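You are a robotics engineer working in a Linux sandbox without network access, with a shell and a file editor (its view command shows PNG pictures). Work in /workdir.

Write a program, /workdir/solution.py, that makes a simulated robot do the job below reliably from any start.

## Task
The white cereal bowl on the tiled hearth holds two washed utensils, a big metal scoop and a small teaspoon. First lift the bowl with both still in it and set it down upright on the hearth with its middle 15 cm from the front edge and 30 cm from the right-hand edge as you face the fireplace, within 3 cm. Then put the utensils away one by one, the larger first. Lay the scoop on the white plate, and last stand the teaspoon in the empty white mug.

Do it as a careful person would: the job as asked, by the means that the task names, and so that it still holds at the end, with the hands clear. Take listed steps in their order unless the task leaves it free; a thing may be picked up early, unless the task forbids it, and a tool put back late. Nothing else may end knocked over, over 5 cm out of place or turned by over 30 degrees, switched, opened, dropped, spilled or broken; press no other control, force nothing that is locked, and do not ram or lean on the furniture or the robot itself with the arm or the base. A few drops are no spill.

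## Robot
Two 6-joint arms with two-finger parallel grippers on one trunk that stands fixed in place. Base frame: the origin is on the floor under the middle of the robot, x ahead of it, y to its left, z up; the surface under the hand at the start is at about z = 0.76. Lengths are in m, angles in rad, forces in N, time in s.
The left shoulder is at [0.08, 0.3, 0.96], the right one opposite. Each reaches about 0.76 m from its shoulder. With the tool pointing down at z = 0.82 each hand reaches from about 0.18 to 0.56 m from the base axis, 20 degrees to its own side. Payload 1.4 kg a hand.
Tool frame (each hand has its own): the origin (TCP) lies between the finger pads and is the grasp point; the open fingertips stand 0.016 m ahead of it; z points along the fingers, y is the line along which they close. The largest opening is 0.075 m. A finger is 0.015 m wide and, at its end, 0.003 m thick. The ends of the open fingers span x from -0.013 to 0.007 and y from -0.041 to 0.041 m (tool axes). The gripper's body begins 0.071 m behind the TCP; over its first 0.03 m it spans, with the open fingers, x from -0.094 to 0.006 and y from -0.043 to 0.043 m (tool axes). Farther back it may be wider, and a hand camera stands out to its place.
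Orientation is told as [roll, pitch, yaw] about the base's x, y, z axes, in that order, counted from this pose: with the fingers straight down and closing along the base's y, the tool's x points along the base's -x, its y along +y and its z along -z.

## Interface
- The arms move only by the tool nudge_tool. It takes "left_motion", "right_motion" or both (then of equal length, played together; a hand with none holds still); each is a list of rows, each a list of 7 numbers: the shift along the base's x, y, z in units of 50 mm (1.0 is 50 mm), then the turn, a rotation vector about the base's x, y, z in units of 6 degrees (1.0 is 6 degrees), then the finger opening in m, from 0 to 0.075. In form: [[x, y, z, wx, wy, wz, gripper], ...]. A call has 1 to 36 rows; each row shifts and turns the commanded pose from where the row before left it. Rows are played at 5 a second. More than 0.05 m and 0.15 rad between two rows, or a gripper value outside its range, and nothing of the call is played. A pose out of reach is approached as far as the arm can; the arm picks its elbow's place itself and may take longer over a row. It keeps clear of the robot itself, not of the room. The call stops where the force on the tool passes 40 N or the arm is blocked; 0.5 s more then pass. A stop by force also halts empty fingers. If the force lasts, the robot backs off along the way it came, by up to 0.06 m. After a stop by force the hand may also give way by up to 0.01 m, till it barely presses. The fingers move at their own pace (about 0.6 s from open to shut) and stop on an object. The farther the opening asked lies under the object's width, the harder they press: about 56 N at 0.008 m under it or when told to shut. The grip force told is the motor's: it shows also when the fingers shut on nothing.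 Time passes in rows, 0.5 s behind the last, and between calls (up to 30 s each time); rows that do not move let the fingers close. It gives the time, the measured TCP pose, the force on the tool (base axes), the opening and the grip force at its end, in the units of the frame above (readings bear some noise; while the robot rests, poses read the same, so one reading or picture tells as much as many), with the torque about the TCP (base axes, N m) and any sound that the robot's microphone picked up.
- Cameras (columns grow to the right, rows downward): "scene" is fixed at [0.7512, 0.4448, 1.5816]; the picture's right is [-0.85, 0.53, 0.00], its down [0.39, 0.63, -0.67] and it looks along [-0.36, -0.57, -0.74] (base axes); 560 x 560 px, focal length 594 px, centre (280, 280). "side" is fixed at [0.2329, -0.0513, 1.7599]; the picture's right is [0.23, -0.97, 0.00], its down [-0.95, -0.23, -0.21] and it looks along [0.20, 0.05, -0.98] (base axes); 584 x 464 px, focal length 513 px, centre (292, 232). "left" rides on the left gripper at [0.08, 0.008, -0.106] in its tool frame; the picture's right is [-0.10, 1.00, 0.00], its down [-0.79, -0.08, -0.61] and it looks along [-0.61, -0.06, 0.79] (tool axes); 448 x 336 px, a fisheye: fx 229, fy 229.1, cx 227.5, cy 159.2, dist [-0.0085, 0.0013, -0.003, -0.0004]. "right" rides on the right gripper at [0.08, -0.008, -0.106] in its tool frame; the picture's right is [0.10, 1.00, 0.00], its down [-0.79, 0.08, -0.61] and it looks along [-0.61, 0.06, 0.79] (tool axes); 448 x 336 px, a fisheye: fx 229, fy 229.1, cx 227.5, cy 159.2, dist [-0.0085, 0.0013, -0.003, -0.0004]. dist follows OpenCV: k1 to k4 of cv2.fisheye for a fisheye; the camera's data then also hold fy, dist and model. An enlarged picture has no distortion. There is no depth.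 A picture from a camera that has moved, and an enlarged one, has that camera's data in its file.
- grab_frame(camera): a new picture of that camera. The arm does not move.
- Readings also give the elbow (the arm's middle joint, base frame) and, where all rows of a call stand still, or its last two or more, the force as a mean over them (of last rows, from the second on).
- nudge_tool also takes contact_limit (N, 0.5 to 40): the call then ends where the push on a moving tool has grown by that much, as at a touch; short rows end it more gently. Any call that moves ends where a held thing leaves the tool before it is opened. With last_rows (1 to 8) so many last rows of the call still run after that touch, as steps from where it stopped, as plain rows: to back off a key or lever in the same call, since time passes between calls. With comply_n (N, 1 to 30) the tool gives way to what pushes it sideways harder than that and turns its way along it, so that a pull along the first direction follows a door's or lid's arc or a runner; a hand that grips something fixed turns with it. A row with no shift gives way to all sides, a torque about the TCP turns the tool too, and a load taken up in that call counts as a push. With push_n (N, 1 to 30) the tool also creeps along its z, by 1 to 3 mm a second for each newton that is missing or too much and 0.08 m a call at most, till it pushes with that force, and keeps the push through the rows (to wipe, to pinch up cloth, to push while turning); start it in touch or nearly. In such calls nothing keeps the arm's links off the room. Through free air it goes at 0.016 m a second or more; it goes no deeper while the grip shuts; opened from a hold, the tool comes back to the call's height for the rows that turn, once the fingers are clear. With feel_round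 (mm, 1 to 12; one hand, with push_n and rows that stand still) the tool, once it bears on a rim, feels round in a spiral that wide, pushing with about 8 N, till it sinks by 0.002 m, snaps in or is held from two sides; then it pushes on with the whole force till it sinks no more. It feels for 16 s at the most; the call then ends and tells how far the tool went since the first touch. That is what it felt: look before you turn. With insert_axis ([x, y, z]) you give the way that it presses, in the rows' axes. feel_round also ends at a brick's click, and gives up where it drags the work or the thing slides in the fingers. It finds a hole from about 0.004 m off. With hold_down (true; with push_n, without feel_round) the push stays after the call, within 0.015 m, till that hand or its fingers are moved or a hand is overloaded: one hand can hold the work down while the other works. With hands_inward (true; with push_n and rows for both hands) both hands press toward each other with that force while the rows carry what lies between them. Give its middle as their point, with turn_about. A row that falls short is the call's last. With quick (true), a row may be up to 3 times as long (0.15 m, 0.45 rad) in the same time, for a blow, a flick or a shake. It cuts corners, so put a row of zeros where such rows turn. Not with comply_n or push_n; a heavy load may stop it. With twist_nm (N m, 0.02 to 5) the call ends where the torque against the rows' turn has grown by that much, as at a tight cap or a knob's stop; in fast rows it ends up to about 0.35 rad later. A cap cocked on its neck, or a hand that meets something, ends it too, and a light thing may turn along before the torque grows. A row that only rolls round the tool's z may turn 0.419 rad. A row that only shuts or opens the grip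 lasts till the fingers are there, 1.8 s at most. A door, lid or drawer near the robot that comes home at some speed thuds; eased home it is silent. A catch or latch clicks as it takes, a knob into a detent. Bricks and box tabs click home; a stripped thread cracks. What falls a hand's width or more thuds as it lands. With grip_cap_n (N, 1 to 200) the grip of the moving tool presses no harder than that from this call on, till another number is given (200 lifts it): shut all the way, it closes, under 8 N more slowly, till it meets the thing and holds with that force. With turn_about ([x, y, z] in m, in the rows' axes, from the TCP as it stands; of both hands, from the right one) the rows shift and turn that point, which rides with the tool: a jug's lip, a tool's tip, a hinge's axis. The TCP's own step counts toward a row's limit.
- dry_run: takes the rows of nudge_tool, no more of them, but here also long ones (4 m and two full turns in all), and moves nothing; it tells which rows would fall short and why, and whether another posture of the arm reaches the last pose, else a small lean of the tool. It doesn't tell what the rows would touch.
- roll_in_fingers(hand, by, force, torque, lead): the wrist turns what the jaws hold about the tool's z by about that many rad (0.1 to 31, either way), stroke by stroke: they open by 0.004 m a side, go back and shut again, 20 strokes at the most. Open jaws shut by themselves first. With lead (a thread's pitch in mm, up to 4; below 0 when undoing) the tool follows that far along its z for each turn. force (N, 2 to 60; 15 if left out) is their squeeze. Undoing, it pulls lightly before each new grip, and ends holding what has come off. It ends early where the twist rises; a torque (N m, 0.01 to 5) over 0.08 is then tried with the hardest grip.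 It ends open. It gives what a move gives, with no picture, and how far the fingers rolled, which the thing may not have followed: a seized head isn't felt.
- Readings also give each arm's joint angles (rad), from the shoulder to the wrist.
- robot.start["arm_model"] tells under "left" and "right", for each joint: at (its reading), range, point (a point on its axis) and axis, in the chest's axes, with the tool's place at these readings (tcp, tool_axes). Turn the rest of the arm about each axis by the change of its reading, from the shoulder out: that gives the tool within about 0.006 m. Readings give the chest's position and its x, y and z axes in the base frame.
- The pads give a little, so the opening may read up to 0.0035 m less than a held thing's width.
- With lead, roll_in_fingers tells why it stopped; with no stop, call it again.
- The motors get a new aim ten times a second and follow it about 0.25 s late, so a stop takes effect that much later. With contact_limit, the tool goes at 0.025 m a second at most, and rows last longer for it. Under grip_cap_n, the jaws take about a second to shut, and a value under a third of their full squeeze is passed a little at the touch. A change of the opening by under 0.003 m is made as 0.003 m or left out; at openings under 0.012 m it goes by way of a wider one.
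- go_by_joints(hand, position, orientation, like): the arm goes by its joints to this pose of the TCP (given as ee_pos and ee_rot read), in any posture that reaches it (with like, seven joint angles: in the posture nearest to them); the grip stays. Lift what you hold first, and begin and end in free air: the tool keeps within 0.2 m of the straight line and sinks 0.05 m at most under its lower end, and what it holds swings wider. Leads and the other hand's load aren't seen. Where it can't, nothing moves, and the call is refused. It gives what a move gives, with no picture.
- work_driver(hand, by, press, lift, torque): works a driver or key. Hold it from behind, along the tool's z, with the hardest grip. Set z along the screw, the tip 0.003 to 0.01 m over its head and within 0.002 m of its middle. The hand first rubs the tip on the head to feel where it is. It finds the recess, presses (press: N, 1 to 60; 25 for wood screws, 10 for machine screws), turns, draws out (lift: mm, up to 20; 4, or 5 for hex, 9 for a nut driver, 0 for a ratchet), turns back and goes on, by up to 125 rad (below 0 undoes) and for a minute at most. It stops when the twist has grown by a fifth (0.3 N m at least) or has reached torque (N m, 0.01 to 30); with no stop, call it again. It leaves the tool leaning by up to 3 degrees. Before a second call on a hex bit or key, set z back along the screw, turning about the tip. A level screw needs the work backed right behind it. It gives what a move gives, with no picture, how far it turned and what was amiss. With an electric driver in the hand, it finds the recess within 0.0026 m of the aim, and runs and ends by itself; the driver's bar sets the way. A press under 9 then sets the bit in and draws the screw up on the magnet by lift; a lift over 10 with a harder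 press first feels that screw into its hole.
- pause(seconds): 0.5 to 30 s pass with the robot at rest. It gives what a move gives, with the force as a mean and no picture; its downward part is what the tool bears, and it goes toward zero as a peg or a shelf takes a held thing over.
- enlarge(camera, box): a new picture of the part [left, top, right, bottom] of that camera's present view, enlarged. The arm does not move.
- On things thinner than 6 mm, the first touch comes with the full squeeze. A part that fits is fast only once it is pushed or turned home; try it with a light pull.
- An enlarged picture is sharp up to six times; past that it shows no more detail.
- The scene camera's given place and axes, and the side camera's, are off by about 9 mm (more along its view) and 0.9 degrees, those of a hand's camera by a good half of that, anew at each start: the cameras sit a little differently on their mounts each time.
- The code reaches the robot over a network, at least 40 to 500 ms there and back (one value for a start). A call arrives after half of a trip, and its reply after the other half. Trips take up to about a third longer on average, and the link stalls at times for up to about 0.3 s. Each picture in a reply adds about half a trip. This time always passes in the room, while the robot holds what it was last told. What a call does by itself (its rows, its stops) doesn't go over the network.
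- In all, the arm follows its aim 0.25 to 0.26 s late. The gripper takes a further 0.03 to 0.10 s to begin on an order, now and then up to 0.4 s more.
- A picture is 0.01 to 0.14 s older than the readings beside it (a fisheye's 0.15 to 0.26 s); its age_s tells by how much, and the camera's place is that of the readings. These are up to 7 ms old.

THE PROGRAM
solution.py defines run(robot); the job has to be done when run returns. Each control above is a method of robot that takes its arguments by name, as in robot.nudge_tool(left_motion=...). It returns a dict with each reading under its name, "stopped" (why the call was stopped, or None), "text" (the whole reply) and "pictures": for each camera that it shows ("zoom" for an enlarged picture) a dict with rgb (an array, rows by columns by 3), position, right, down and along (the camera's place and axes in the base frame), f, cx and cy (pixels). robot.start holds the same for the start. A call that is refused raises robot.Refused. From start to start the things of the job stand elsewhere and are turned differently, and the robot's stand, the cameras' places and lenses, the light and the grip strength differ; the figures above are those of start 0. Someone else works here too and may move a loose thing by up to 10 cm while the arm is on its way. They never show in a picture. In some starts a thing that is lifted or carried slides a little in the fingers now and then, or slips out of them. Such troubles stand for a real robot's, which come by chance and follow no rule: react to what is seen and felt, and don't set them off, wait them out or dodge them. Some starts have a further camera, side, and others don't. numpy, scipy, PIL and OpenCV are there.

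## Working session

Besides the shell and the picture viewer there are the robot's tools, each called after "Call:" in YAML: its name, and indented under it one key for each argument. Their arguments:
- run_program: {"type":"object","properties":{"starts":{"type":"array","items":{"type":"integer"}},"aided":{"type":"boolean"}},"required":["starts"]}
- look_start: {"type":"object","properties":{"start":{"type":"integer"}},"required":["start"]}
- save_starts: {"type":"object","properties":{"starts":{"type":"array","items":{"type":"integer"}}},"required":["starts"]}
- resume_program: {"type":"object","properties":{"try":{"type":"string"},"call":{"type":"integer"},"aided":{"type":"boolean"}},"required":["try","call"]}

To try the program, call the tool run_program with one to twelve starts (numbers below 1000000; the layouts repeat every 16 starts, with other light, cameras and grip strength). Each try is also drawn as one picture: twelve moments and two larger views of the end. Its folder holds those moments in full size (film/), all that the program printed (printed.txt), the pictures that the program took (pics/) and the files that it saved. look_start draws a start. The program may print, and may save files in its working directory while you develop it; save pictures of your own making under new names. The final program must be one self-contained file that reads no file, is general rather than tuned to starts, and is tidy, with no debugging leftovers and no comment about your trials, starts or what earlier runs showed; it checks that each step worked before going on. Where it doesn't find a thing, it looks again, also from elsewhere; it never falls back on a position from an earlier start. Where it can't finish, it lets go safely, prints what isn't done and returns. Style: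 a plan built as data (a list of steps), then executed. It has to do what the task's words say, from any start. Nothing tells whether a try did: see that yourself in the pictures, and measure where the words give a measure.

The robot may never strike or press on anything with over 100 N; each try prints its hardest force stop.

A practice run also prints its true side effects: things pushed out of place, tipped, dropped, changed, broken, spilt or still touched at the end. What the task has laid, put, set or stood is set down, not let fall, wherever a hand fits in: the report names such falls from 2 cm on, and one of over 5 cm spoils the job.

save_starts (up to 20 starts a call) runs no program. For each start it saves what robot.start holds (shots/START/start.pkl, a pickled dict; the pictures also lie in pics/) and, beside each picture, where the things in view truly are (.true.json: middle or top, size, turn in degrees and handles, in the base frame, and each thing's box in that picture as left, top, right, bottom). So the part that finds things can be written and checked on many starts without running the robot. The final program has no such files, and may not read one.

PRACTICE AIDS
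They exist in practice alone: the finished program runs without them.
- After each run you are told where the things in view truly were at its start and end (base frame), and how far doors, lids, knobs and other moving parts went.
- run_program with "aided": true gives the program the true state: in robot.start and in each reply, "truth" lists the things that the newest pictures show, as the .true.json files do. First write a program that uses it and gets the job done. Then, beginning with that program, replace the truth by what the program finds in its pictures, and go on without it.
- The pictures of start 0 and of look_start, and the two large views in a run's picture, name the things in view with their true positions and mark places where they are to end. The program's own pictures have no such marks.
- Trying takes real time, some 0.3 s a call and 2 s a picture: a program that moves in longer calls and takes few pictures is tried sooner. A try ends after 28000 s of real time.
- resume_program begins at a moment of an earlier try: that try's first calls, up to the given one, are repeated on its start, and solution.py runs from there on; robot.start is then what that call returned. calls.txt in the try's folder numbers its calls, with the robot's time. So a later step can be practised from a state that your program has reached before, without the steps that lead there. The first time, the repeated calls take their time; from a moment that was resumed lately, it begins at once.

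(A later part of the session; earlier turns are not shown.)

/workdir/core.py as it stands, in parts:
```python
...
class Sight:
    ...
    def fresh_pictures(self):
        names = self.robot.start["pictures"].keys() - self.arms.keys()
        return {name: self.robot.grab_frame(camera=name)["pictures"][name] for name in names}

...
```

```bash
cd /workdir; cat src/m_job.py; ls runs/046_start205/pics | grep png | sed -n 1,70p | tr '\n' ' '
```

```text
# -------------------------------------------------------------------------------------------- handling

UNFELT = 0.004  # fingers that shut farther than this don't tell whether they hold something


class Worker(Watcher):
    """Runs errands: takes a thing, carries it and sets it down, looking before and after each move."""

    def __init__(self, robot):
        super().__init__(robot)
        self.bowl_set_down = self.bowl_carried = False
        self.bowl_turns = self.troubles = 0

    def choose(self, errand):
        """The best way to run an errand, or None. The bowl is turned so that its utensils can be reached later."""
        arms = self.arms.values()
        if errand is not BOWL:
            return min(all_ways(arms, self.room, errand), key=lambda way: way.cost, default=None)
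        best = None
        goals = bowl_at_goal(self.room)[0]
        later = np.min(prospects(arms, self.room) + turning_costs(wrapped(SPINS - SPINS[:, None])), 1)
        if self.bowl_is_placed():
            later[apart(self.room.things["bowl"], goals) < 0.045] = np.inf
        places = goals, np.minimum(later - later.min(), MAKESHIFT - 1)
        for way in all_ways(arms, self.room, BOWL, places, each=True)[:10]:
            if best and way.cost + 0.2 > best.cost:
                break
            start = self.room.things["bowl"] @ way.grasp
            ends = shifted(np.array([start, way.place @ way.grasp]), BOWL.rise * UP)
            way.cost += self.route(way.arm, *ends, self.load_of(BOWL, start))[1]
            best = min(best or way, way, key=lambda way: way.cost)
        return best

    def load_of(self, errand, tool):
        riders = [name for name in errand.riders if self.room.within(name, errand.thing)]
        return {name: inverse(tool) @ self.room.things[name] for name in [errand.thing] + riders}

    def note_load(self, arm):
        self.room = self.room.having(**{name: arm.tool @ held for name, held in arm.load.items()})

    def look_close(self, arm, middle):
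        """Pictures of a place from the fixed cameras and from the hand, which is set right by them."""
        hand = self.sight.view(arm.side)
        if not hand.placed:
            camera = place_on_things(hand, self.room.having(**dict.fromkeys(arm.load)).things)
            if camera is not None:
                hand.pose = camera
                arm.correct(camera)
        return self.sight.close_ups(middle, 0.15) + [hand]

    def take(self, errand, way):
        """Go to the thing, see that it is still there, close the fingers on it and lift it."""
        arm, name = way.arm, errand.thing
        planned = self.room.things[name] @ way.grasp
        arm.opening = errand.opening
        self.travel(arm, backed_off(planned, STANDOFF))
        views, bowl = self.look_close(arm, self.room.middle(name)), self.room.middle("bowl")
        if name == "bowl" or self.room.within(name, "bowl"):
            if self.locate_crockery("bowl", views) is False or np.linalg.norm(self.room.middle("bowl") - bowl) > 0.012:
                raise Trouble("the bowl is no longer where it was")
        if name in UTENSILS:
            sighting = self.sight_utensil(name, views, self.room.middle(name), 0.03)
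            if sighting.second < SECOND_VIEW:
                sighting = self.sight_utensil(name, views + self.witnesses[name], self.room.middle(name), 0.03)
            if not self.believe(name, sighting) and sighting.seen > 0.4:
                raise Trouble(f"the {LABELS[name]} is no longer where it was")
            way = next(iter(all_ways([arm], self.room, replace(errand, slack=0.2), near=planned)), None)
        if way is None or apart(planned, self.room.things[name] @ way.grasp) > 0.06:
            raise Trouble(f"the {LABELS[name]} lies otherwise than it seemed to")
        grasp = self.room.things[name] @ way.grasp
        on_tiles = grasp[2, 3] < LEVEL + 0.02
        stop = arm.reach(backed_off(grasp, STANDOFF - 0.02), within=0.004)
        stop = stop or (arm.touch_down(grasp) if on_tiles else arm.reach(grasp, within=0.002))
        if stop or arm.miss(grasp) > 0.012:
            raise Trouble(stop or f"the fingers don't get to the {LABELS[name]}")
        arm.set_fingers(*np.arange(0.028, -0.001, -0.004).clip(0))
        if arm.width < errand.thinnest:
            raise Trouble(f"the fingers missed the {LABELS[name]}")
        start = arm.tool
        arm.hold(self.load_of(errand, start))
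        stop = arm.lift(errand.rise)
        self.check_grip(errand, arm)
        low = arm.tool[2, 3] < start[2, 3] + errand.rise / 2
        if low or arm.width < errand.thinnest or arm.width < UNFELT and self.is_left_behind(name, arm):
            arm.hold({})
            arm.follow(line(arm.tool, start), GENTLE)
            raise Trouble(stop or f"the {LABELS[name]} doesn't come up with the fingers")
        return way

    def is_left_behind(self, name, arm):
        """Whether a utensil that should have come up with the fingers is seen to lie where it did."""
        middle = self.room.middle(name)
        views = self.look_close(arm, middle)
        lying = find_lying(name, views, self.room.things, middle, 0.03)
        held = find_held(name, views, self.room.things, arm.tool, arm.load[name])
        moved = np.linalg.norm(carry(lying.at, SHAPES[name].middle[None]) - middle)
        return lying.beats(*CONVINCING[name]) and lying.score > held.score + 0.05 and moved < 0.025

    def check_grip(self, errand, arm):
        if arm.dropped or arm.width < errand.thinnest / 3:
            self.drop_load(arm, errand.thing)
            self.bowl_fell |= errand.thing == "bowl"
            raise Trouble(f"the {LABELS[errand.thing]} is out of the fingers")

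    def drop_load(self, arm, name):
        """The hand is empty: reckon that the thing lies under it, till it is seen again."""
        self.note_load(arm)
        at = self.room.things[name]
        at = pose(turn(np.arctan2(at[1, 0], at[0, 0]) * UP), at[:3, 3]) if name == "bowl" else at
        errand = replace(BOWL, thing=name, riders=tuple(arm.load))
        self.room = after_errand(self.room, errand, rested(at, name, self.room.things))
        arm.hold({})

    def sight_load(self, errand, arm, views):
        """See how the thing sits in the fingers. Returns the sighting, if it can be believed."""
        name = errand.thing
        self.note_load(arm)
        sighting = find_held(name, views, self.room.things, arm.tool, arm.load[name])
        if not sighting.beats(*CONVINCING_HELD[name]) and min(sighting.score, sighting.second) < 0.13:
            return None
        self.room = after_errand(self.room, replace(errand, riders=tuple(arm.load)), sighting.at)
        arm.load = {name: inverse(arm.tool) @ self.room.things[name] for name in arm.load}
        return sighting

    def look_round(self, errand, arm, arrived):
        """See how the load is held and where the crockery stands; in doubt, the other hand looks too.

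        Returns the crockery that isn't found. Once arrived, it takes more to be sure of the load and its place.
        """
        name = errand.thing
        self.check_grip(errand, arm)
        self.note_load(arm)
        views, overview = self.look_close(arm, self.room.middle(name)), self.sight.overview()
        for turns in range(4):
            sighting = self.sight_load(errand, arm, views)
            found = {other: self.locate_crockery(other, views + overview)
                     for other in sorted(self.room.things.keys() - {name, *UTENSILS})}
            missed = [other for other in CROCKERY if found.get(other) is False]
            wanted = missed.copy()
            if arrived and not found.get(errand.onto, True):
                wanted.append(errand.onto)
            if arrived and (not sighting or name == "spoon" and sighting.second < SECOND_VIEW):
                wanted.append(name)
            if not wanted or turns == 3:
                return missed
            views += self.peer(self.room.middle(wanted[0]), turns)

    def bring(self, errand, arm, wished=None):
        """Carry what the hand holds to the errand's place, if may be with the tool as wished, and set it down."""
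        name, taken = errand.thing, inverse(arm.load[errand.thing])
        for _ in range(5):
            arrived = wished is not None and arm.miss(shifted(wished, errand.descent * UP)) < 0.04
            missed = self.look_round(errand, arm, arrived)
            if missed and errand.onto:
                raise Trouble(f"the {LABELS[missed[0]]} is not to be seen")
            # A bowl that has drooped in the fingers rights itself again as it is set down.
            grasps = line(inverse(arm.load[name]), taken, 3)[:3 if name == "bowl" else 1]
            places, costs = errand.places(self.room.having(**dict.fromkeys(arm.load)))
            if wished is not None:
                costs = costs + (60 if name == "bowl" else 25) * apart(wished, places @ grasps[0])
            held = replace(errand, riders=tuple(arm.load), slack=0.0)
            ways = best_ways(arm, self.room, held, grasps, np.arange(len(grasps)), places, costs)
            if not ways:
                raise Trouble(f"the {LABELS[name]} can't be put down as it is held")
            wished = ways[0].place @ ways[0].grasp
            above = shifted(wished, errand.descent * UP)
            if arrived and arm.miss(above) < 0.03:
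                return self.set_down(errand, arm, wished)
            self.travel(arm, above)
        raise Trouble(f"the {LABELS[name]} doesn't get to its place")

    def set_down(self, errand, arm, tool):
        """Lower the load till it rests, hand its weight over, let go and draw back."""
        stop = arm.reach(shifted(tool, 0.85 * errand.descent * UP), within=0.004)
        stop = stop or arm.reach(shifted(tool, 0.002 * UP), within=0.003)
        self.check_grip(errand, arm)
        if arm.miss(tool) > 0.018:
            raise Trouble(stop or f"the {LABELS[errand.thing]} doesn't get down")
        arm.bearing = False
        arm.follow(line(arm.tool, tool), GENTLE)
        self.let_go(errand, arm)

    def let_go(self, errand, arm):
        self.note_load(arm)
        if "bowl" in arm.load:
            self.drop_load(arm, "bowl")
        arm.hold({})
        arm.set_fingers(*np.minimum(arm.width + np.array([0.004, 0.008, 1]), errand.opening))
        arm.follow(line(arm.tool, backed_off(arm.tool, STANDOFF)), STEADY)

    def unburden(self, errand, arm, grasp):
        """After trouble, put down whatever the hand still holds, at worst where it was taken, and draw back."""
        name = errand.thing
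        with contextlib.suppress(*self.setbacks):
            if arm.load:
                if self.room.having(**dict.fromkeys(arm.load)).load_gaps(arm.tool, arm.load) < 0.015:
                    arm.reach(shifted(arm.tool, errand.descent * UP), within=0.01)
                return self.bring(errand.aside(), arm)
        if arm.load:
            with contextlib.suppress(*self.setbacks):
                self.travel(arm, shifted(grasp, errand.rise * UP))
            arm.bearing = False
            down = rested(arm.tool @ arm.load[name], name, self.room.things) @ inverse(arm.load[name])
            arm.follow(line(arm.tool, down), GENTLE)
        self.let_go(errand, arm)

    def attempts(self, errand):
        """Groups of errands, the surest first: this one, then what can be done before it if no grasp suits it.

        Where trouble comes again and again, a turn of the bowl gives the hands another approach.
        """
        if errand.thing == "bowl":
            yield from ([errand], [BOWL.aside()])
            return
        arms, turn_bowl = self.arms.values(), [BOWL] if self.room.within(errand.thing, "bowl") else []
        aside = halfway(arms, errand.aside(), errand)
        if self.troubles == 3:
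            yield turn_bowl
        yield [errand]
        yield [aside, halfway(arms, SPOON_TO_BOWL, errand)] if errand is SPOON else [aside]
        yield [replace(aside, **LAST_RESORT[errand.thing])]
        yield [anyhow(errand)]
        yield turn_bowl

    def run_errand(self, wanted):
        for errands in self.attempts(wanted):
            options = [(errand, way) for errand in errands for way in [self.choose(errand)] if way]
            if options:
                break
        else:
            raise Trouble(f"neither hand can take the {LABELS[wanted.thing]}")
        errand, way = min(options, key=lambda option: option[1].cost)
        grasp = self.room.things[errand.thing] @ way.grasp
        self.bowl_turns += errand is BOWL and self.bowl_carried
        try:
            way = self.take(errand, way)
            self.bring(errand, way.arm, way.place @ way.grasp)
            self.bowl_set_down = errand is BOWL
            self.bowl_fell &= errand.thing != "bowl"
        except self.setbacks:
            self.room.failed_grasps.append(grasp)
            self.unburden(errand, way.arm, grasp)
            raise
        finally:
            if not way.arm.load:
                self.park(way.arm)

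    def review(self):
        """See how things stand. The bowl counts as carried once it was set down with both utensils in it."""
        if self.room.hearth is None:
            self.survey()
        self.take_stock()
        self.bowl_carried |= self.bowl_set_down and all(self.holds(name, "bowl") for name in UTENSILS)
        self.bowl_set_down = False

    def holds(self, name, support):
        return self.room.within(name, support) if name in self.room.things else support == "bowl"

    def bowl_is_placed(self):
        off = carry(inverse(self.room.hearth), self.room.middle("bowl")[None])[0] - GOAL
        return self.bowl_carried and np.hypot(*off[:2]) < 0.02

    def bowl_is_handy(self):
        """Whether there is no call to turn the bowl, once placed, before the first utensil is taken out."""
        if not self.bowl_is_placed() or self.bowl_turns >= 2 or not self.room.within("scoop", "bowl"):
            return True
        arms, goals = self.arms.values(), bowl_at_goal(self.room)[0]
        now, angles = awkwardness(arms, self.room), sizes(step_between(self.room.things["bowl"], goals))[:, 1]
        return now < ROUNDABOUT or now < np.min(prospects(arms, self.room) + turning_costs(angles))


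# -------------------------------------------------------------------------------------------- the plan

@dataclass
class Step:
    words: str
    errand: Errand
    is_done: Callable
    asked: bool = False  # by the task; the other steps mend a mishap or ease what follows


PLAN = [
    Step("have the bowl upright", BOWL.aside(), lambda worker: worker.room.things["bowl"][2, 2] > 0.93),
    Step("have the teaspoon in the bowl", SPOON_TO_BOWL,
         lambda worker: worker.bowl_carried or worker.holds("spoon", "bowl")),
    Step("have the scoop in the bowl", SCOOP_TO_BOWL,
         lambda worker: worker.bowl_carried or worker.holds("scoop", "bowl")),
    Step("set the bowl down at its place", BOWL, Worker.bowl_is_placed, asked=True),
    Step("turn the bowl so that the hands get at the utensils", BOWL, Worker.bowl_is_handy),
    Step("lay the scoop on the plate", SCOOP, lambda worker: worker.holds("scoop", "plate"), asked=True),
    Step("stand the teaspoon in the mug", SPOON, lambda worker: worker.holds("spoon", "mug"), asked=True),
]
MOST_ROUNDS, MOST_TROUBLES_IN_A_ROW = 20, 6


def run(robot):
    """Look, do the first step that isn't done, and so on till all are."""
    worker, left = Worker(robot), [step for step in PLAN if step.asked]
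    for rounds in range(MOST_ROUNDS + 1):
        try:
            worker.review()
            left = [step for step in PLAN if not step.is_done(worker)]
            if not left or rounds == MOST_ROUNDS:
                break
            worker.run_errand(left[0].errand)
            worker.troubles = 0
        except worker.setbacks as trouble:
            print(f"Trouble: {trouble}.")
            worker.troubles += 1
            if worker.troubles == MOST_TROUBLES_IN_A_ROW:
                break
    print("Not seen to be done: " + "; ".join(step.words for step in left) + "." if left else "All done.")
000_left.png 000_right.png 000_scene.png 000_side.png 003_left.png 006_left.png 009_left.png 014_right.png 017_right.png 020_right.png 023_scene.png 024_side.png 025_zoom.png 027_zoom.png 028_scene.png 029_side.png 030_zoom.png 031_zoom.png 034_right.png 039_right.png 040_zoom.png 041_zoom.png 050_right.png 051_zoom.png 052_zoom.png 053_scene.png 054_side.png 063_scene.png 064_side.png 066_right.png 069_zoom.png 070_zoom.png 073_right.png 075_zoom.png 076_zoom.png 077_zoom.png 079_zoom.png 082_right.png 084_zoom.png 085_zoom.png 088_right.png 090_zoom.png 091_zoom.png 094_right.png 096_zoom.png 097_zoom.png 098_zoom.png 100_zoom.png 103_left.png 105_zoom.png 106_zoom.png 109_right.png 110_zoom.png 111_zoom.png 121_right.png 122_zoom.png 123_zoom.png 124_scene.png 125_side.png 127_right.png 128_zoom.png 129_zoom.png 130_scene.png 131_side.png 133_right.png 134_zoom.png 135_zoom.png 136_scene.png 137_side.png 147_scene.png 
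```

```bash
cd /workdir; cat src/l_watch.py; cat src/f_arm.py
```

```text
# ----------------------------------------------------------------------------- keeping track of things

# Poses of the left hand (place, azimuth, lean, roll); the right hand's are their mirror images.
RAISED = (0.42, 0.3, 0.98), 0, 0.12, 0
SURVEY = [((0.58, 0.28, 1.05), 0, 0.6, 1.8), ((0.56, 0.1, 1.05), -0.4, 0.65, -1.8)]
PARKED = (0.28, 0.55, 0.98), 0.9, 0.3, 0
LABELS = {"bowl": "bowl", "plate": "plate", "mug": "mug", "scoop": "scoop", "spoon": "teaspoon"}
# The least score and agreement of a sighting that can be believed.
CONVINCING = {"bowl": (0.07, 0.36), "plate": (0.1, 0.45), "mug": (0.12, 0.45), "glass": (0.08, 0.33),
              "shaker": (0.17, 0.42), "scoop": (0.17, 0.48), "spoon": (0.14, 0.55)}
CONVINCING_HELD = {"bowl": (0.04, 0.36), "scoop": (0.1, 0.45), "spoon": (0.08, 0.45)}
CONVINCING_IN_MUG = 0.16, 0.35  # for the teaspoon, once it has been let go there
SECOND_VIEW = 0.09  # one view doesn't tell how far off a thing is: another has to bear out this much of it
IN_REACH = (0.75, 0), 0.6  # middle and half the side of the square in which things are looked for


class Trouble(Exception):
    """Something is not as a step needs it."""


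def hand_pose(arm, place, azimuth, lean, roll):
    sign = 1 if arm.side == "left" else -1
    return tool_pose(np.multiply(place, [1, sign, 1]), sign * azimuth, lean, sign * roll)


class Watcher:
    """Finds the hearth and the things on it, and keeps the room up to date."""

    def __init__(self, robot):
        self.robot = robot
        self.setbacks = Trouble, robot.Refused, ValueError  # the last from a fit that has nothing to go by
        self.arms = {side: Arm(robot, side) for side in ("left", "right")}
        self.sight, self.room = Sight(robot, self.arms), Room()
        self.bowl_fell, self.witnesses = False, {name: [] for name in UTENSILS}

    def other_balls(self, arm):
        other = next(other for other in self.arms.values() if other is not arm)
        return other.balls(other.tool, WIDE)

    def route(self, arm, start, end, load):
        finder = level_route if "bowl" in load else free_route
        return finder(arm, self.room.having(**dict.fromkeys(load)), start, end, load, self.other_balls(arm))

    def travel(self, arm, tool):
        path, cost = self.route(arm, arm.tool, tool, arm.load)
        if cost >= BARRED:
            raise Trouble("there is no clear way for the arm")
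        stop = arm.follow(path, STEADY if "bowl" in arm.load else EASY if arm.load else BRISK)
        if stop and not arm.load:
            raise Trouble(stop)

    def park(self, arm):
        """Take an empty hand out of the way; if it is hemmed in, straight up first."""
        home = hand_pose(arm, *PARKED)
        for _ in range(4):
            try:
                if arm.miss(home) > 0.04:
                    self.travel(arm, home)
                return
            except Trouble:
                arm.follow(line(arm.tool, shifted(arm.tool, 0.04 * UP)), STEADY)

    def peer(self, point, turns=0):
        """A picture of a point from an empty hand's camera close by, in a list; turns picks another side."""
        azimuth, lean, roll, far = combinations(SPINS[6:19], np.arange(0, 1.1, 0.2), np.arange(-6, 7) * 0.3,
                                                [0.22, 0.3]).T
        axes = tool_pose(np.zeros(3), azimuth, lean, roll)
        options = []
        for arm in (arm for arm in self.arms.values() if not arm.load):
            cameras, spare = axes @ arm.mount, self.other_balls(arm)
            rays = cameras[:, :3, :3] @ unit([0, -0.33, 1])
            tools = shifted(axes, point - far[:, None] * rays - cameras[:, :3, 3])
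            costs = 2 * rays[:, 2] + 0.1 * np.abs(roll) + far + 0.8 * bool(turns) * rays @ heading(2.1 * turns)
            for ahead in np.linspace(0.05, 0.2, 6):
                gaps = np.linalg.norm((point - ahead * rays)[:, None] - spare[:, :3], axis=-1) - spare[:, 3]
                costs += 30 * np.maximum(0.035 - gaps.min(1), 0)
            costs += BARRED * ((arm.margin(tools) < 0.15) | (self.room.arm_gaps(arm, tools, WIDE, spare) < 0.04))
            options.append((costs.min(), tools[costs.argmin()], arm))
        cost, tool, arm = min(options, key=lambda option: option[0])
        if cost > BARRED / 2:
            return []
        arm.opening, views = WIDE, []
        with contextlib.suppress(Trouble):
            self.travel(arm, tool)
            views.append(self.sight.view(arm.side))
        self.park(arm)
        return views

    def believe(self, name, sighting):
        score, agrees = CONVINCING[name]
        convincing = sighting.beats(score, agrees) or name in CROCKERY and sighting.beats(2 * score, 0.8 * agrees)
        if convincing:
            self.room = self.room.having(**{name: sighting.at})
        return convincing

    def discover(self, name, views):
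        """Look for a standing thing all over the hearth."""
        sighting = find_standing(name, views, self.room.things, *IN_REACH)
        plain = sighting.score > 2 * CONVINCING[name][0]
        if plain:
            self.room = self.room.having(**{name: sighting.at})
        return plain

    def survey(self):
        """Look over the hearth with every camera: for its corner, the crockery and whatever else is there."""
        views = []
        self.sight.anchor(self.robot.start["pictures"])
        for arm in self.arms.values():
            arm.opening = WIDE
            if arm.tool[2, 3] < RAISED[0][2] - 0.03:
                arm.follow(line(arm.tool, shifted(arm.tool, (0, 0, 0.06))), BRISK)
            self.travel(arm, hand_pose(arm, *RAISED))
            if not self.sight.fixed and not self.sight.anchor(self.sight.fresh_pictures()):
                raise Trouble("no fixed camera shows the hearth's tiles")
            own = [self.sight.view(arm.side)]
            for spot in SURVEY:
                self.travel(arm, hand_pose(arm, *spot))
                own.append(self.sight.view(arm.side))
            arm.fingers = finger_shift(own, arm.mount, arm.width)
            views += [self.sight.mask(view) for view in own if view.placed]
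            self.park(arm)
        overview = self.sight.overview()
        views += overview
        for name in CROCKERY:
            if not any(self.discover(name, views + (self.peer(np.r_[spot, LEVEL + 0.1]) if spot else []))
                       for spot in (None, (0.5, 0.3), (0.65, 0), (0.5, -0.3))):
                raise Trouble(f"the {name} is not to be seen")
        self.discover("shaker", views)
        self.discover("glass", overview)  # it shows too faintly to the hands' cameras
        bowl = self.room.middle("bowl")
        self.locate_utensil("scoop", self.sight.close_ups(bowl, 0.15), bowl, 0.06)
        for turns in range(3):
            hearth, plainness = find_hearth(views, self.sight.tiles)
            self.room.clutter = find_clutter(views, self.room.things, self.sight.tiles, hearth)
            if plainness.min() > 1.0:
                self.room.hearth = self.sight.hearth = hearth
                return
            views += self.peer(carry(hearth, np.array([[0.12, 0.05 + 0.05 * turns, 0.05]]))[0], turns)
        raise Trouble("the hearth's edges are not plain to see")

    def locate_crockery(self, name, views):
        """Bring a standing thing's place up to date. True if it was found, None if its place is hidden."""
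        things = self.room.things
        find = find_fallen if name == "bowl" and self.bowl_fell else find_standing
        sighting = find(name, views, things, things[name][:3, 3], 0.01)
        if sighting.agrees > 0.6 and self.believe(name, sighting):
            return True
        farther = find(name, views, things, things[name][:3, 3], 0.22)
        if farther.score > max(sighting.score + 0.05, 1.5 * CONVINCING[name][0]) and self.believe(name, farther):
            move = farther.at[:3, 3] - things[name][:3, 3]
            riders = [rider for rider in UTENSILS if name in CROCKERY
                      and self.room.having(**{name: things[name]}).within(rider, name)]
            self.room = self.room.having(**{rider: shifted(things[rider], move) for rider in riders})
            return True
        return self.believe(name, sighting) or (None if sighting.seen < 0.25 else False)

    def sight_utensil(self, name, views, middle, radius):
        things = self.room.things
        sightings = [find_lying(name, views, things, middle, radius)]
        if name == "spoon" and np.linalg.norm((things["mug"][:3, 3] - middle)[:2]) < radius + 0.04:
            sightings.append(find_in_mug(views, things))
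        return max(sightings, key=lambda sighting: sighting.score)

    def locate_utensil(self, name, views, middle, radius, sides=(), roughly=False):
        """Bring a utensil's pose up to date; True if it was found.

        While no second view bears the sighting out, a hand looks from these sides too. Where it is wanted
        only roughly, that is spared as long as it seems to be in the same piece of crockery as before.
        """
        if not views:
            return False
        sighting = self.sight_utensil(name, views, middle, radius)
        room = self.room.having(**{name: sighting.at})
        if not (self.room.within(name, "mug") and room.within(name, "mug") and sighting.beats(*CONVINCING_IN_MUG)):
            if not sighting.beats(*CONVINCING[name]):
                return False
            roughly &= any(self.room.within(name, other) and room.within(name, other) for other in CROCKERY)
            if sides and sighting.second < SECOND_VIEW and not roughly:
                views = views + self.peer(room.middle(name), sides[0])
                return self.locate_utensil(name, views, middle, radius, sides[1:])
        self.room, self.witnesses[name] = room, views
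        return True

    def search(self, name, overview):
        """Look for a utensil that isn't plain to see where it was: round about, then from a hand."""
        last = self.room.middle(name if name in self.room.things else "bowl")
        spots = [last] + [self.room.things[other][:3, 3] for other in ("bowl", "mug", "plate")]
        for turns, spot in enumerate(spots):
            views = self.peer(spot, turns)
            if self.locate_utensil(name, views + self.sight.close_ups(spot, 0.15), spot, 0.06, (turns + 1, turns + 2)):
                return
            if turns == 0 or np.linalg.norm(spot - last) > 0.12:
                hint = self.sight_utensil(name, views + (self.sight.close_ups(spot, 0.32) or overview), spot, 0.25)
                spot = carry(hint.at, SHAPES[name].middle[None])[0]
                if self.locate_utensil(name, self.peer(spot) + self.sight.close_ups(spot, 0.15), spot, 0.04, (1, 2)):
                    return
        raise Trouble(f"the {LABELS[name]} is not to be seen")

    def take_stock(self):
        """With the hands parked, see where everything is now."""
        overview = self.sight.overview()
        for name in self.room.things.keys() & set(BYSTANDERS):
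            self.locate_crockery(name, overview)
        for name in CROCKERY:
            middle = self.room.middle(name)
            if (name != "bowl" or not self.bowl_fell) and self.locate_crockery(name, overview):
                continue
            if not any(self.locate_crockery(name, overview + self.peer(middle, turns)) for turns in range(3)):
                raise Trouble(f"the {name} is not to be seen")
        seen_at, views = np.zeros(3), []
        for name in UTENSILS:
            middle = self.room.middle(name if name in self.room.things else "bowl")
            if np.linalg.norm(middle - seen_at) > 0.06:
                seen_at, views = middle, self.sight.close_ups(middle, 0.15)
            is_next = self.room.within("scoop", "plate") == (name == "spoon")
            found = self.locate_utensil(name, views, middle, 0.05, (0, 1), roughly=not is_next)
            if not found and not (name == "spoon" and self.room.within("scoop", "bowl")):  # it can hide there
                self.search(name, overview)

# --------------------------------------------------------------------------------------------- one arm

WIDE = 0.075
# How far the readings may be off: joint zeros, the arm's mount, the hand's mount, sag of the joints.
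FLAW_SPREAD = np.array([0.02] * 6 + [0.015] * 3 + [0.012] * 3 + [0.008] * 3 + [0.01] * 3
                       + [0.003] * 3 + [0.01] * 3)
LINK_MASSES = np.array([0, 1.4, 1.0, 0.45, 0.4, 0.6])
STIFFNESS = np.array([90, 90, 90, 10, 10, 10])  # of the joints, N m / rad
WEIGHTS = {"bowl": (4.0, (0, 0, 0.03)), "scoop": (0.9, (-0.03, 0, 0)), "spoon": (0.2, (0, 0, 0))}  # N, and where
MOST_LEAD = np.repeat([0.018, 0.07], 3)
FRICTION = 0.012  # how far the joints' friction lets the hand trail
BRISK, EASY, STEADY, GENTLE = (0.04, 0.12), (0.025, 0.08), (0.014, 0.05), (0.006, 0.025)  # shift and turn per row


def line(start, end, count=12):
    """Poses from start to end, shifting and turning evenly."""
    return nudged(start, np.linspace(0, 1, count)[:, None] * step_between(start, end))


def sizes(step):
    """Length of the shift and angle of the turn."""
    return np.linalg.norm(step.reshape(step.shape[:-1] + (2, 3)), axis=-1)


def paced(aims, pace):
    """One pose for each row along these aims, easing in and out."""
    steps = step_between(aims[:-1], aims[1:])
    effort = np.r_[0, np.cumsum(np.max(sizes(steps) / pace, -1) + 1e-9)]
    rows = np.arange(1, int(effort[-1]) + 5)
    speed = np.minimum(np.minimum(rows, rows[::-1]) / 4, 1)
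    stops = np.interp(np.cumsum(speed) / speed.sum() * effort[-1], effort, np.arange(len(aims)))
    whole = np.minimum(stops.astype(int), len(steps) - 1)
    return nudged(aims[whole], steps[whole] * (stops - whole)[:, None])


class Arm:
    """Keeps apart what an arm is told (aim), what it reads (read) and where its fingers truly are (tool)."""

    def __init__(self, robot, side):
        self.robot, self.side = robot, side
        self.link = Linkage(robot.start["arm_model"][side], np.array(robot.start["chest position"]))
        self.note(robot.start)
        self.aim, self.opening = self.read, WIDE
        self.mount = inverse(self.read) @ View(robot.start["pictures"][side]).told
        self.fingers = np.eye(4)
        self.information, self.evidence = np.diag(FLAW_SPREAD ** -2.0), np.zeros(len(FLAW_SPREAD))
        self.flaws, self.leftover = np.zeros(len(FLAW_SPREAD)), np.zeros(6)
        self.hold({})

    def hold(self, load):
        """Reckon with these things in the hand (name: pose in the tool frame)."""
        self.load, self.bearing, self.dropped = load, bool(load), False

    def note(self, reply):
        self.read = read_pose(reply, self.side)
        self.width, self.borne = reply[self.side + "_width"], reply[self.side + "_contact_force"][2]

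    def _effects(self, read):
        """How each of the arm's flaws moves the hand away from a read pose."""
        points, axes = self.link.hinges(self.link.joints(read)[0])
        tcp, rotation = read[..., None, :3, 3], np.swapaxes(read[..., :3, :3], -1, -2)
        by_joint = np.concatenate([np.cross(axes, tcp - points), axes], -1)
        palm = carry(read, np.array([[-0.044, 0, -0.09]]))
        middles = np.concatenate([(points[..., :3, :] + points[..., 1:4, :]) / 2, points[..., 4:, :], palm], -2)
        levers = middles[..., None, :, :] - points[..., :, None, :]
        weights = -9.8 * np.triu(np.tile(LINK_MASSES, (6, 1)))[..., None] * UP
        torques = np.sum(np.cross(levers, weights).sum(-2) * axes, -1, keepdims=True)
        room, none = np.eye(3) + 0 * rotation, 0 * rotation
        parts = [(room, none), (np.cross(room, tcp - self.link.base), room), (rotation, none), (none, rotation)]
        rows = [by_joint] + [np.concatenate(part, -1) for part in parts] + [by_joint * torques]
        return np.swapaxes(np.concatenate(rows, -2), -1, -2)

    def _error(self, read):
        return self._effects(read) @ self.flaws + self.leftover

    @property
    def camera(self):
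        return nudged(self.read, self._error(self.read)) @ self.mount

    @property
    def tool(self):
        return self.truly(self.read)

    def truly(self, read):
        """Where the fingers are at these readings."""
        return nudged(read, self._error(read)) @ self.fingers

    def doubt(self):
        """Spread of the camera's angle, as far as the flaws are still unknown."""
        effects = self._effects(self.read)
        return np.sqrt(np.trace((effects @ np.linalg.solve(self.information, effects.T))[3:, 3:]))

    def learn(self, camera, information):
        """Take in where a picture showed the hand's camera to be."""
        seen, effects = step_between(self.read, camera @ inverse(self.mount)), self._effects(self.read)
        lever = np.eye(6)
        lever[:3, 3:] = np.cross(np.eye(3), self.read[:3, 3] - camera[:3, 3]).T
        blur = lever @ np.linalg.inv(information) @ lever.T
        whim = np.diag([0.001] * 3 + [0.004] * 3) ** 2 * (16 if self.load else 1)
        weight = np.linalg.inv(blur + whim)
        if not self.load:
            self.information += effects.T @ weight @ effects
            self.evidence += effects.T @ weight @ seen
            self.flaws = np.linalg.solve(self.information, self.evidence)
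        self.leftover = whim @ weight @ (seen - effects @ self.flaws)

    def correct(self, camera):
        """Take the hand's camera to be here for now, without learning from it."""
        self.leftover = step_between(self.read, camera @ inverse(self.mount)) - self._effects(self.read) @ self.flaws

    def reading_for(self, tool):
        """What the arm reads when its fingers are at tool."""
        nominal = tool @ inverse(self.fingers)
        return nudged(nominal, -self._error(nudged(nominal, -self._error(nominal))))

    def sag(self, read, load=None):
        """How far the weight of a load (by default the one it bears) pulls the soft arm from its aim."""
        joints = self.link.joints(read)[0]
        points, axes = self.link.hinges(joints)
        torques = np.zeros(joints.shape)
        for name, held in (load or self.load).items() if load or self.bearing else ():
            weight, middle = WEIGHTS[name]
            torques += np.sum(np.cross(carry(read @ held, np.array([middle])) - points, -weight * UP) * axes, -1)
        return step_between(self.link.tool(joints - torques / STIFFNESS), self.link.tool(joints))

    def margin(self, tool):
        """How far within the joints' limits a stack of poses lies."""
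        margin = self.link.joints(tool)[1]
        near = (margin > -0.8) & (margin < 0.6)
        if near.any():
            margin[near] = self.link.joints(nudged(tool[near] @ inverse(self.fingers),
                                                   -self._error(tool[near])))[1]
        return margin

    def balls(self, tool, opening):
        """Balls (x, y, z, radius) that cover the hand, the wrist and the forearm."""
        hand = hand_balls(opening)
        points, _ = self.link.hinges(self.link.joints(tool)[0])
        limbs = np.einsum("bk,...kj->...bj", LIMB_BALLS[:, :6], points)
        middles = np.concatenate([carry(tool, hand[:, :3]), limbs], -2)
        radii = np.broadcast_to(np.r_[hand[:, 3], LIMB_BALLS[:, 6]], middles.shape[:-1])
        return np.concatenate([middles, radii[..., None]], -1)

    def play(self, aims):
        """Send the arm through these aims, one to a row. Returns why it stopped early, or None."""
        steps = step_between(np.r_[[self.aim], aims[:-1]], aims) / np.repeat([0.05, 6 * DEG], 3)
        rows = np.c_[steps, np.full(len(steps), self.opening)].tolist()
        reply = self.robot.nudge_tool(**{self.side + "_motion": rows})
        self.note(reply)
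        self.aim = aims[-1]
        if reply["stopped"]:
            self.dropped |= "left the tool" in reply["stopped"]
            self.bearing &= not self.dropped
            self.aim_anew(reply[self.side + "_joint angles"])
        return reply["stopped"]

    def aim_anew(self, joints):
        """After a stop the aim is no longer known: set one that holds the arm where it is."""
        self.aim = nudged(self.read, -self.sag(self.read))
        angles = Rotation.from_matrix(self.aim[:3, :3] @ FINGERS_DOWN).as_euler("xyz")
        with contextlib.suppress(self.robot.Refused):
            self.note(self.robot.go_by_joints(hand=self.side, position=self.aim[:3, 3].tolist(),
                                              orientation=angles.tolist(), like=list(joints)))

    def follow(self, path, pace, keep_lead=False):
        """Move the fingers along a path that begins about where they are, easing in and out.

        The aim runs ahead of the soft arm; keep_lead keeps that lead, for a move that goes on the same way.
        """
        reads = self.reading_for(path[1:])
        lead = np.clip(step_between(self.read, self.aim) + self.sag(self.read), -MOST_LEAD, MOST_LEAD) * keep_lead
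        rows = paced(np.r_[[self.aim], nudged(reads, lead - self.sag(reads))], pace)
        if len(rows) <= 36:
            return self.play(rows)
        half = len(path) // 2
        return self.follow(path[:half + 1], pace) or self.follow(path[half:], pace)

    def lift(self, height):
        """Take up a load's weight and raise it. Returns why it stopped early, or None.

        An arm that rests far under its aim counts as blocked, so the aim eases back as far as friction allows.
        """
        goal, over = self.reading_for(shifted(self.tool, height * UP)), FRICTION
        for _ in range(3):
            sag = self.sag(goal)
            top = shifted(nudged(goal, -sag), over * UP)
            rest = nudged(top, np.r_[-2 * FRICTION * UP, 0.2 * sag[3:]])
            rows = paced(np.array([self.aim, nudged(self.read, -sag), top]), GENTLE)
            stop = self.play(np.r_[rows[-31:], [top], line(top, rest, 4)])
            short = goal[2, 3] - self.read[2, 3]
            if stop or short < 0.008:
                break
            over += short
        return stop

    def miss(self, tool):
        """Distance from a pose; a turn counts by what it moves 0.1 m away."""
        return np.max(sizes(step_between(self.tool, tool)) * [1, 0.1])

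    def reach(self, tool, within, touch=np.inf):
        """Go straight to a pose, making up for what the arm trails, unless it is borne up by touch newtons."""
        way = line(self.tool, tool)
        short = np.clip(1 - 0.015 / max(self.miss(tool), 1e-6), 0, 1)
        stop = self.follow(line(way[0], way[int(short * 11)]), GENTLE) if short > 0.3 else None
        for _ in range(3):
            if stop or self.miss(tool) < within:
                break
            stop = self.follow(line(self.tool, tool), GENTLE, keep_lead=True)
            if self.borne > touch:
                break
        return stop

    def touch_down(self, tool):
        """Go to a pose with the fingertips on the tiles, and ease off till they barely press."""
        stop = self.reach(shifted(tool, -0.002 * UP), within=0.002, touch=6)
        return stop or self.borne > 7 and self.follow(line(self.tool, self.tool), GENTLE)

    def set_fingers(self, *openings):
        """Go through these openings, one to a row, with the arm at rest."""
        self.opening = openings[-1]
        rows = [[0.0] * 6 + [float(opening)] for opening in openings + openings[-1:] * 2]
        reply = self.robot.nudge_tool(**{self.side + "_motion": rows})
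        self.note(reply)
        if reply["stopped"]:
            self.aim_anew(reply[self.side + "_joint angles"])
            self.note(self.robot.nudge_tool(**{self.side + "_motion": rows[-3:]}))
```

```bash
cd /workdir; python - <<'E'
from PIL import Image
import glob
d='runs/046_start205/pics/'
names=['040_zoom','041_zoom','050_right','051_zoom','052_zoom','053_scene','054_side','063_scene','064_side','066_right','069_zoom','070_zoom']
W=400
im=Image.new('RGB',(W*4,W*3))
from PIL import ImageDraw
for i,n in enumerate(names):
    p=Image.open(d+n+'.png').convert('RGB'); p.thumbnail((W,W)); 
    s=W/max(p.size); p=p.resize((int(p.size[0]*s),int(p.size[1]*s)))
    ImageDraw.Draw(p).text((4,4),n,fill='yellow')
    im.paste(p,((i%4)*W,(i//4)*W))
im.save('/tmp/m205.png')
E
sed -n 140,250p runs/046_start205/calls.txt | tr '\n' ';' | sed 's/nudge_tool/N/g; s/grab_frame/G/g; s/enlarge/E/g'
```

```text
140 420.1 s N;141 423.5 s N;142 427.6 s N;143 427.8 s G;144 428.1 s E;145 428.4 s E;146 428.7 s G;147 429.0 s G;148 437.1 s N;149 437.3 s G;150 437.6 s E;151 437.9 s E;152 438.2 s G;153 438.5 s G;154 445.2 s N;155 446.9 s N;156 449.0 s N;157 450.9 s N;158 452.8 s N;159 455.1 s N;160 459.1 s N;161 459.3 s G;162 459.6 s G;163 461.2 s E;164 461.5 s E;165 462.4 s E;166 462.7 s E;167 467.9 s N;168 468.1 s G;169 468.4 s E;170 468.7 s E;171 484.8 s N;172 486.3 s N;173 488.4 s N;174 490.5 s N;175 493.5 s N;176 498.2 s N;177 498.4 s G;178 498.8 s E;179 499.0 s E;180 499.4 s G;181 499.7 s G;182 509.5 s N;183 514.7 s N;184 514.9 s G;185 515.8 s E;186 516.0 s E;187 516.3 s G;188 516.6 s G;189 525.0 s N;190 526.5 s N;191 528.6 s N;192 531.0 s N;193 532.7 s N;194 534.6 s N;195 536.9 s N;196 544.9 s N;197 545.0 s G;198 545.4 s G;199 547.1 s E;200 547.4 s E;201 548.3 s E;202 548.5 s E;203 552.5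 s N;204 552.6 s G;205 553.0 s E;206 553.3 s E;207 555.9 s N;208 558.0 s N;209 560.1 s N;210 562.4 s N;211 563.9 s N;212 567.2 s N;213 571.9 s N;214 572.1 s G;215 572.4 s E;216 572.8 s E;217 579.3 s G;218 579.7 s E;219 579.9 s E;220 580.2 s G;221 580.5 s G;222 590.3 s N;223 595.2 s N;224 595.5 s G;225 595.8 s E;226 596.1 s E;227 596.4 s G;228 596.7 s G;229 603.4 s N;230 603.6 s G;231 604.0 s E;232 604.3 s E;233 604.5 s G;234 604.8 s G;235 612.2 s N;236 616.2 s N;237 618.3 s N;238 619.8 s N;239 622.1 s N;240 624.4 s N;241 628.5 s N;242 628.8 s G;243 629.0 s G;244 630.6 s E;245 630.9 s E;246 631.5 s E;247 631.8 s E;
```

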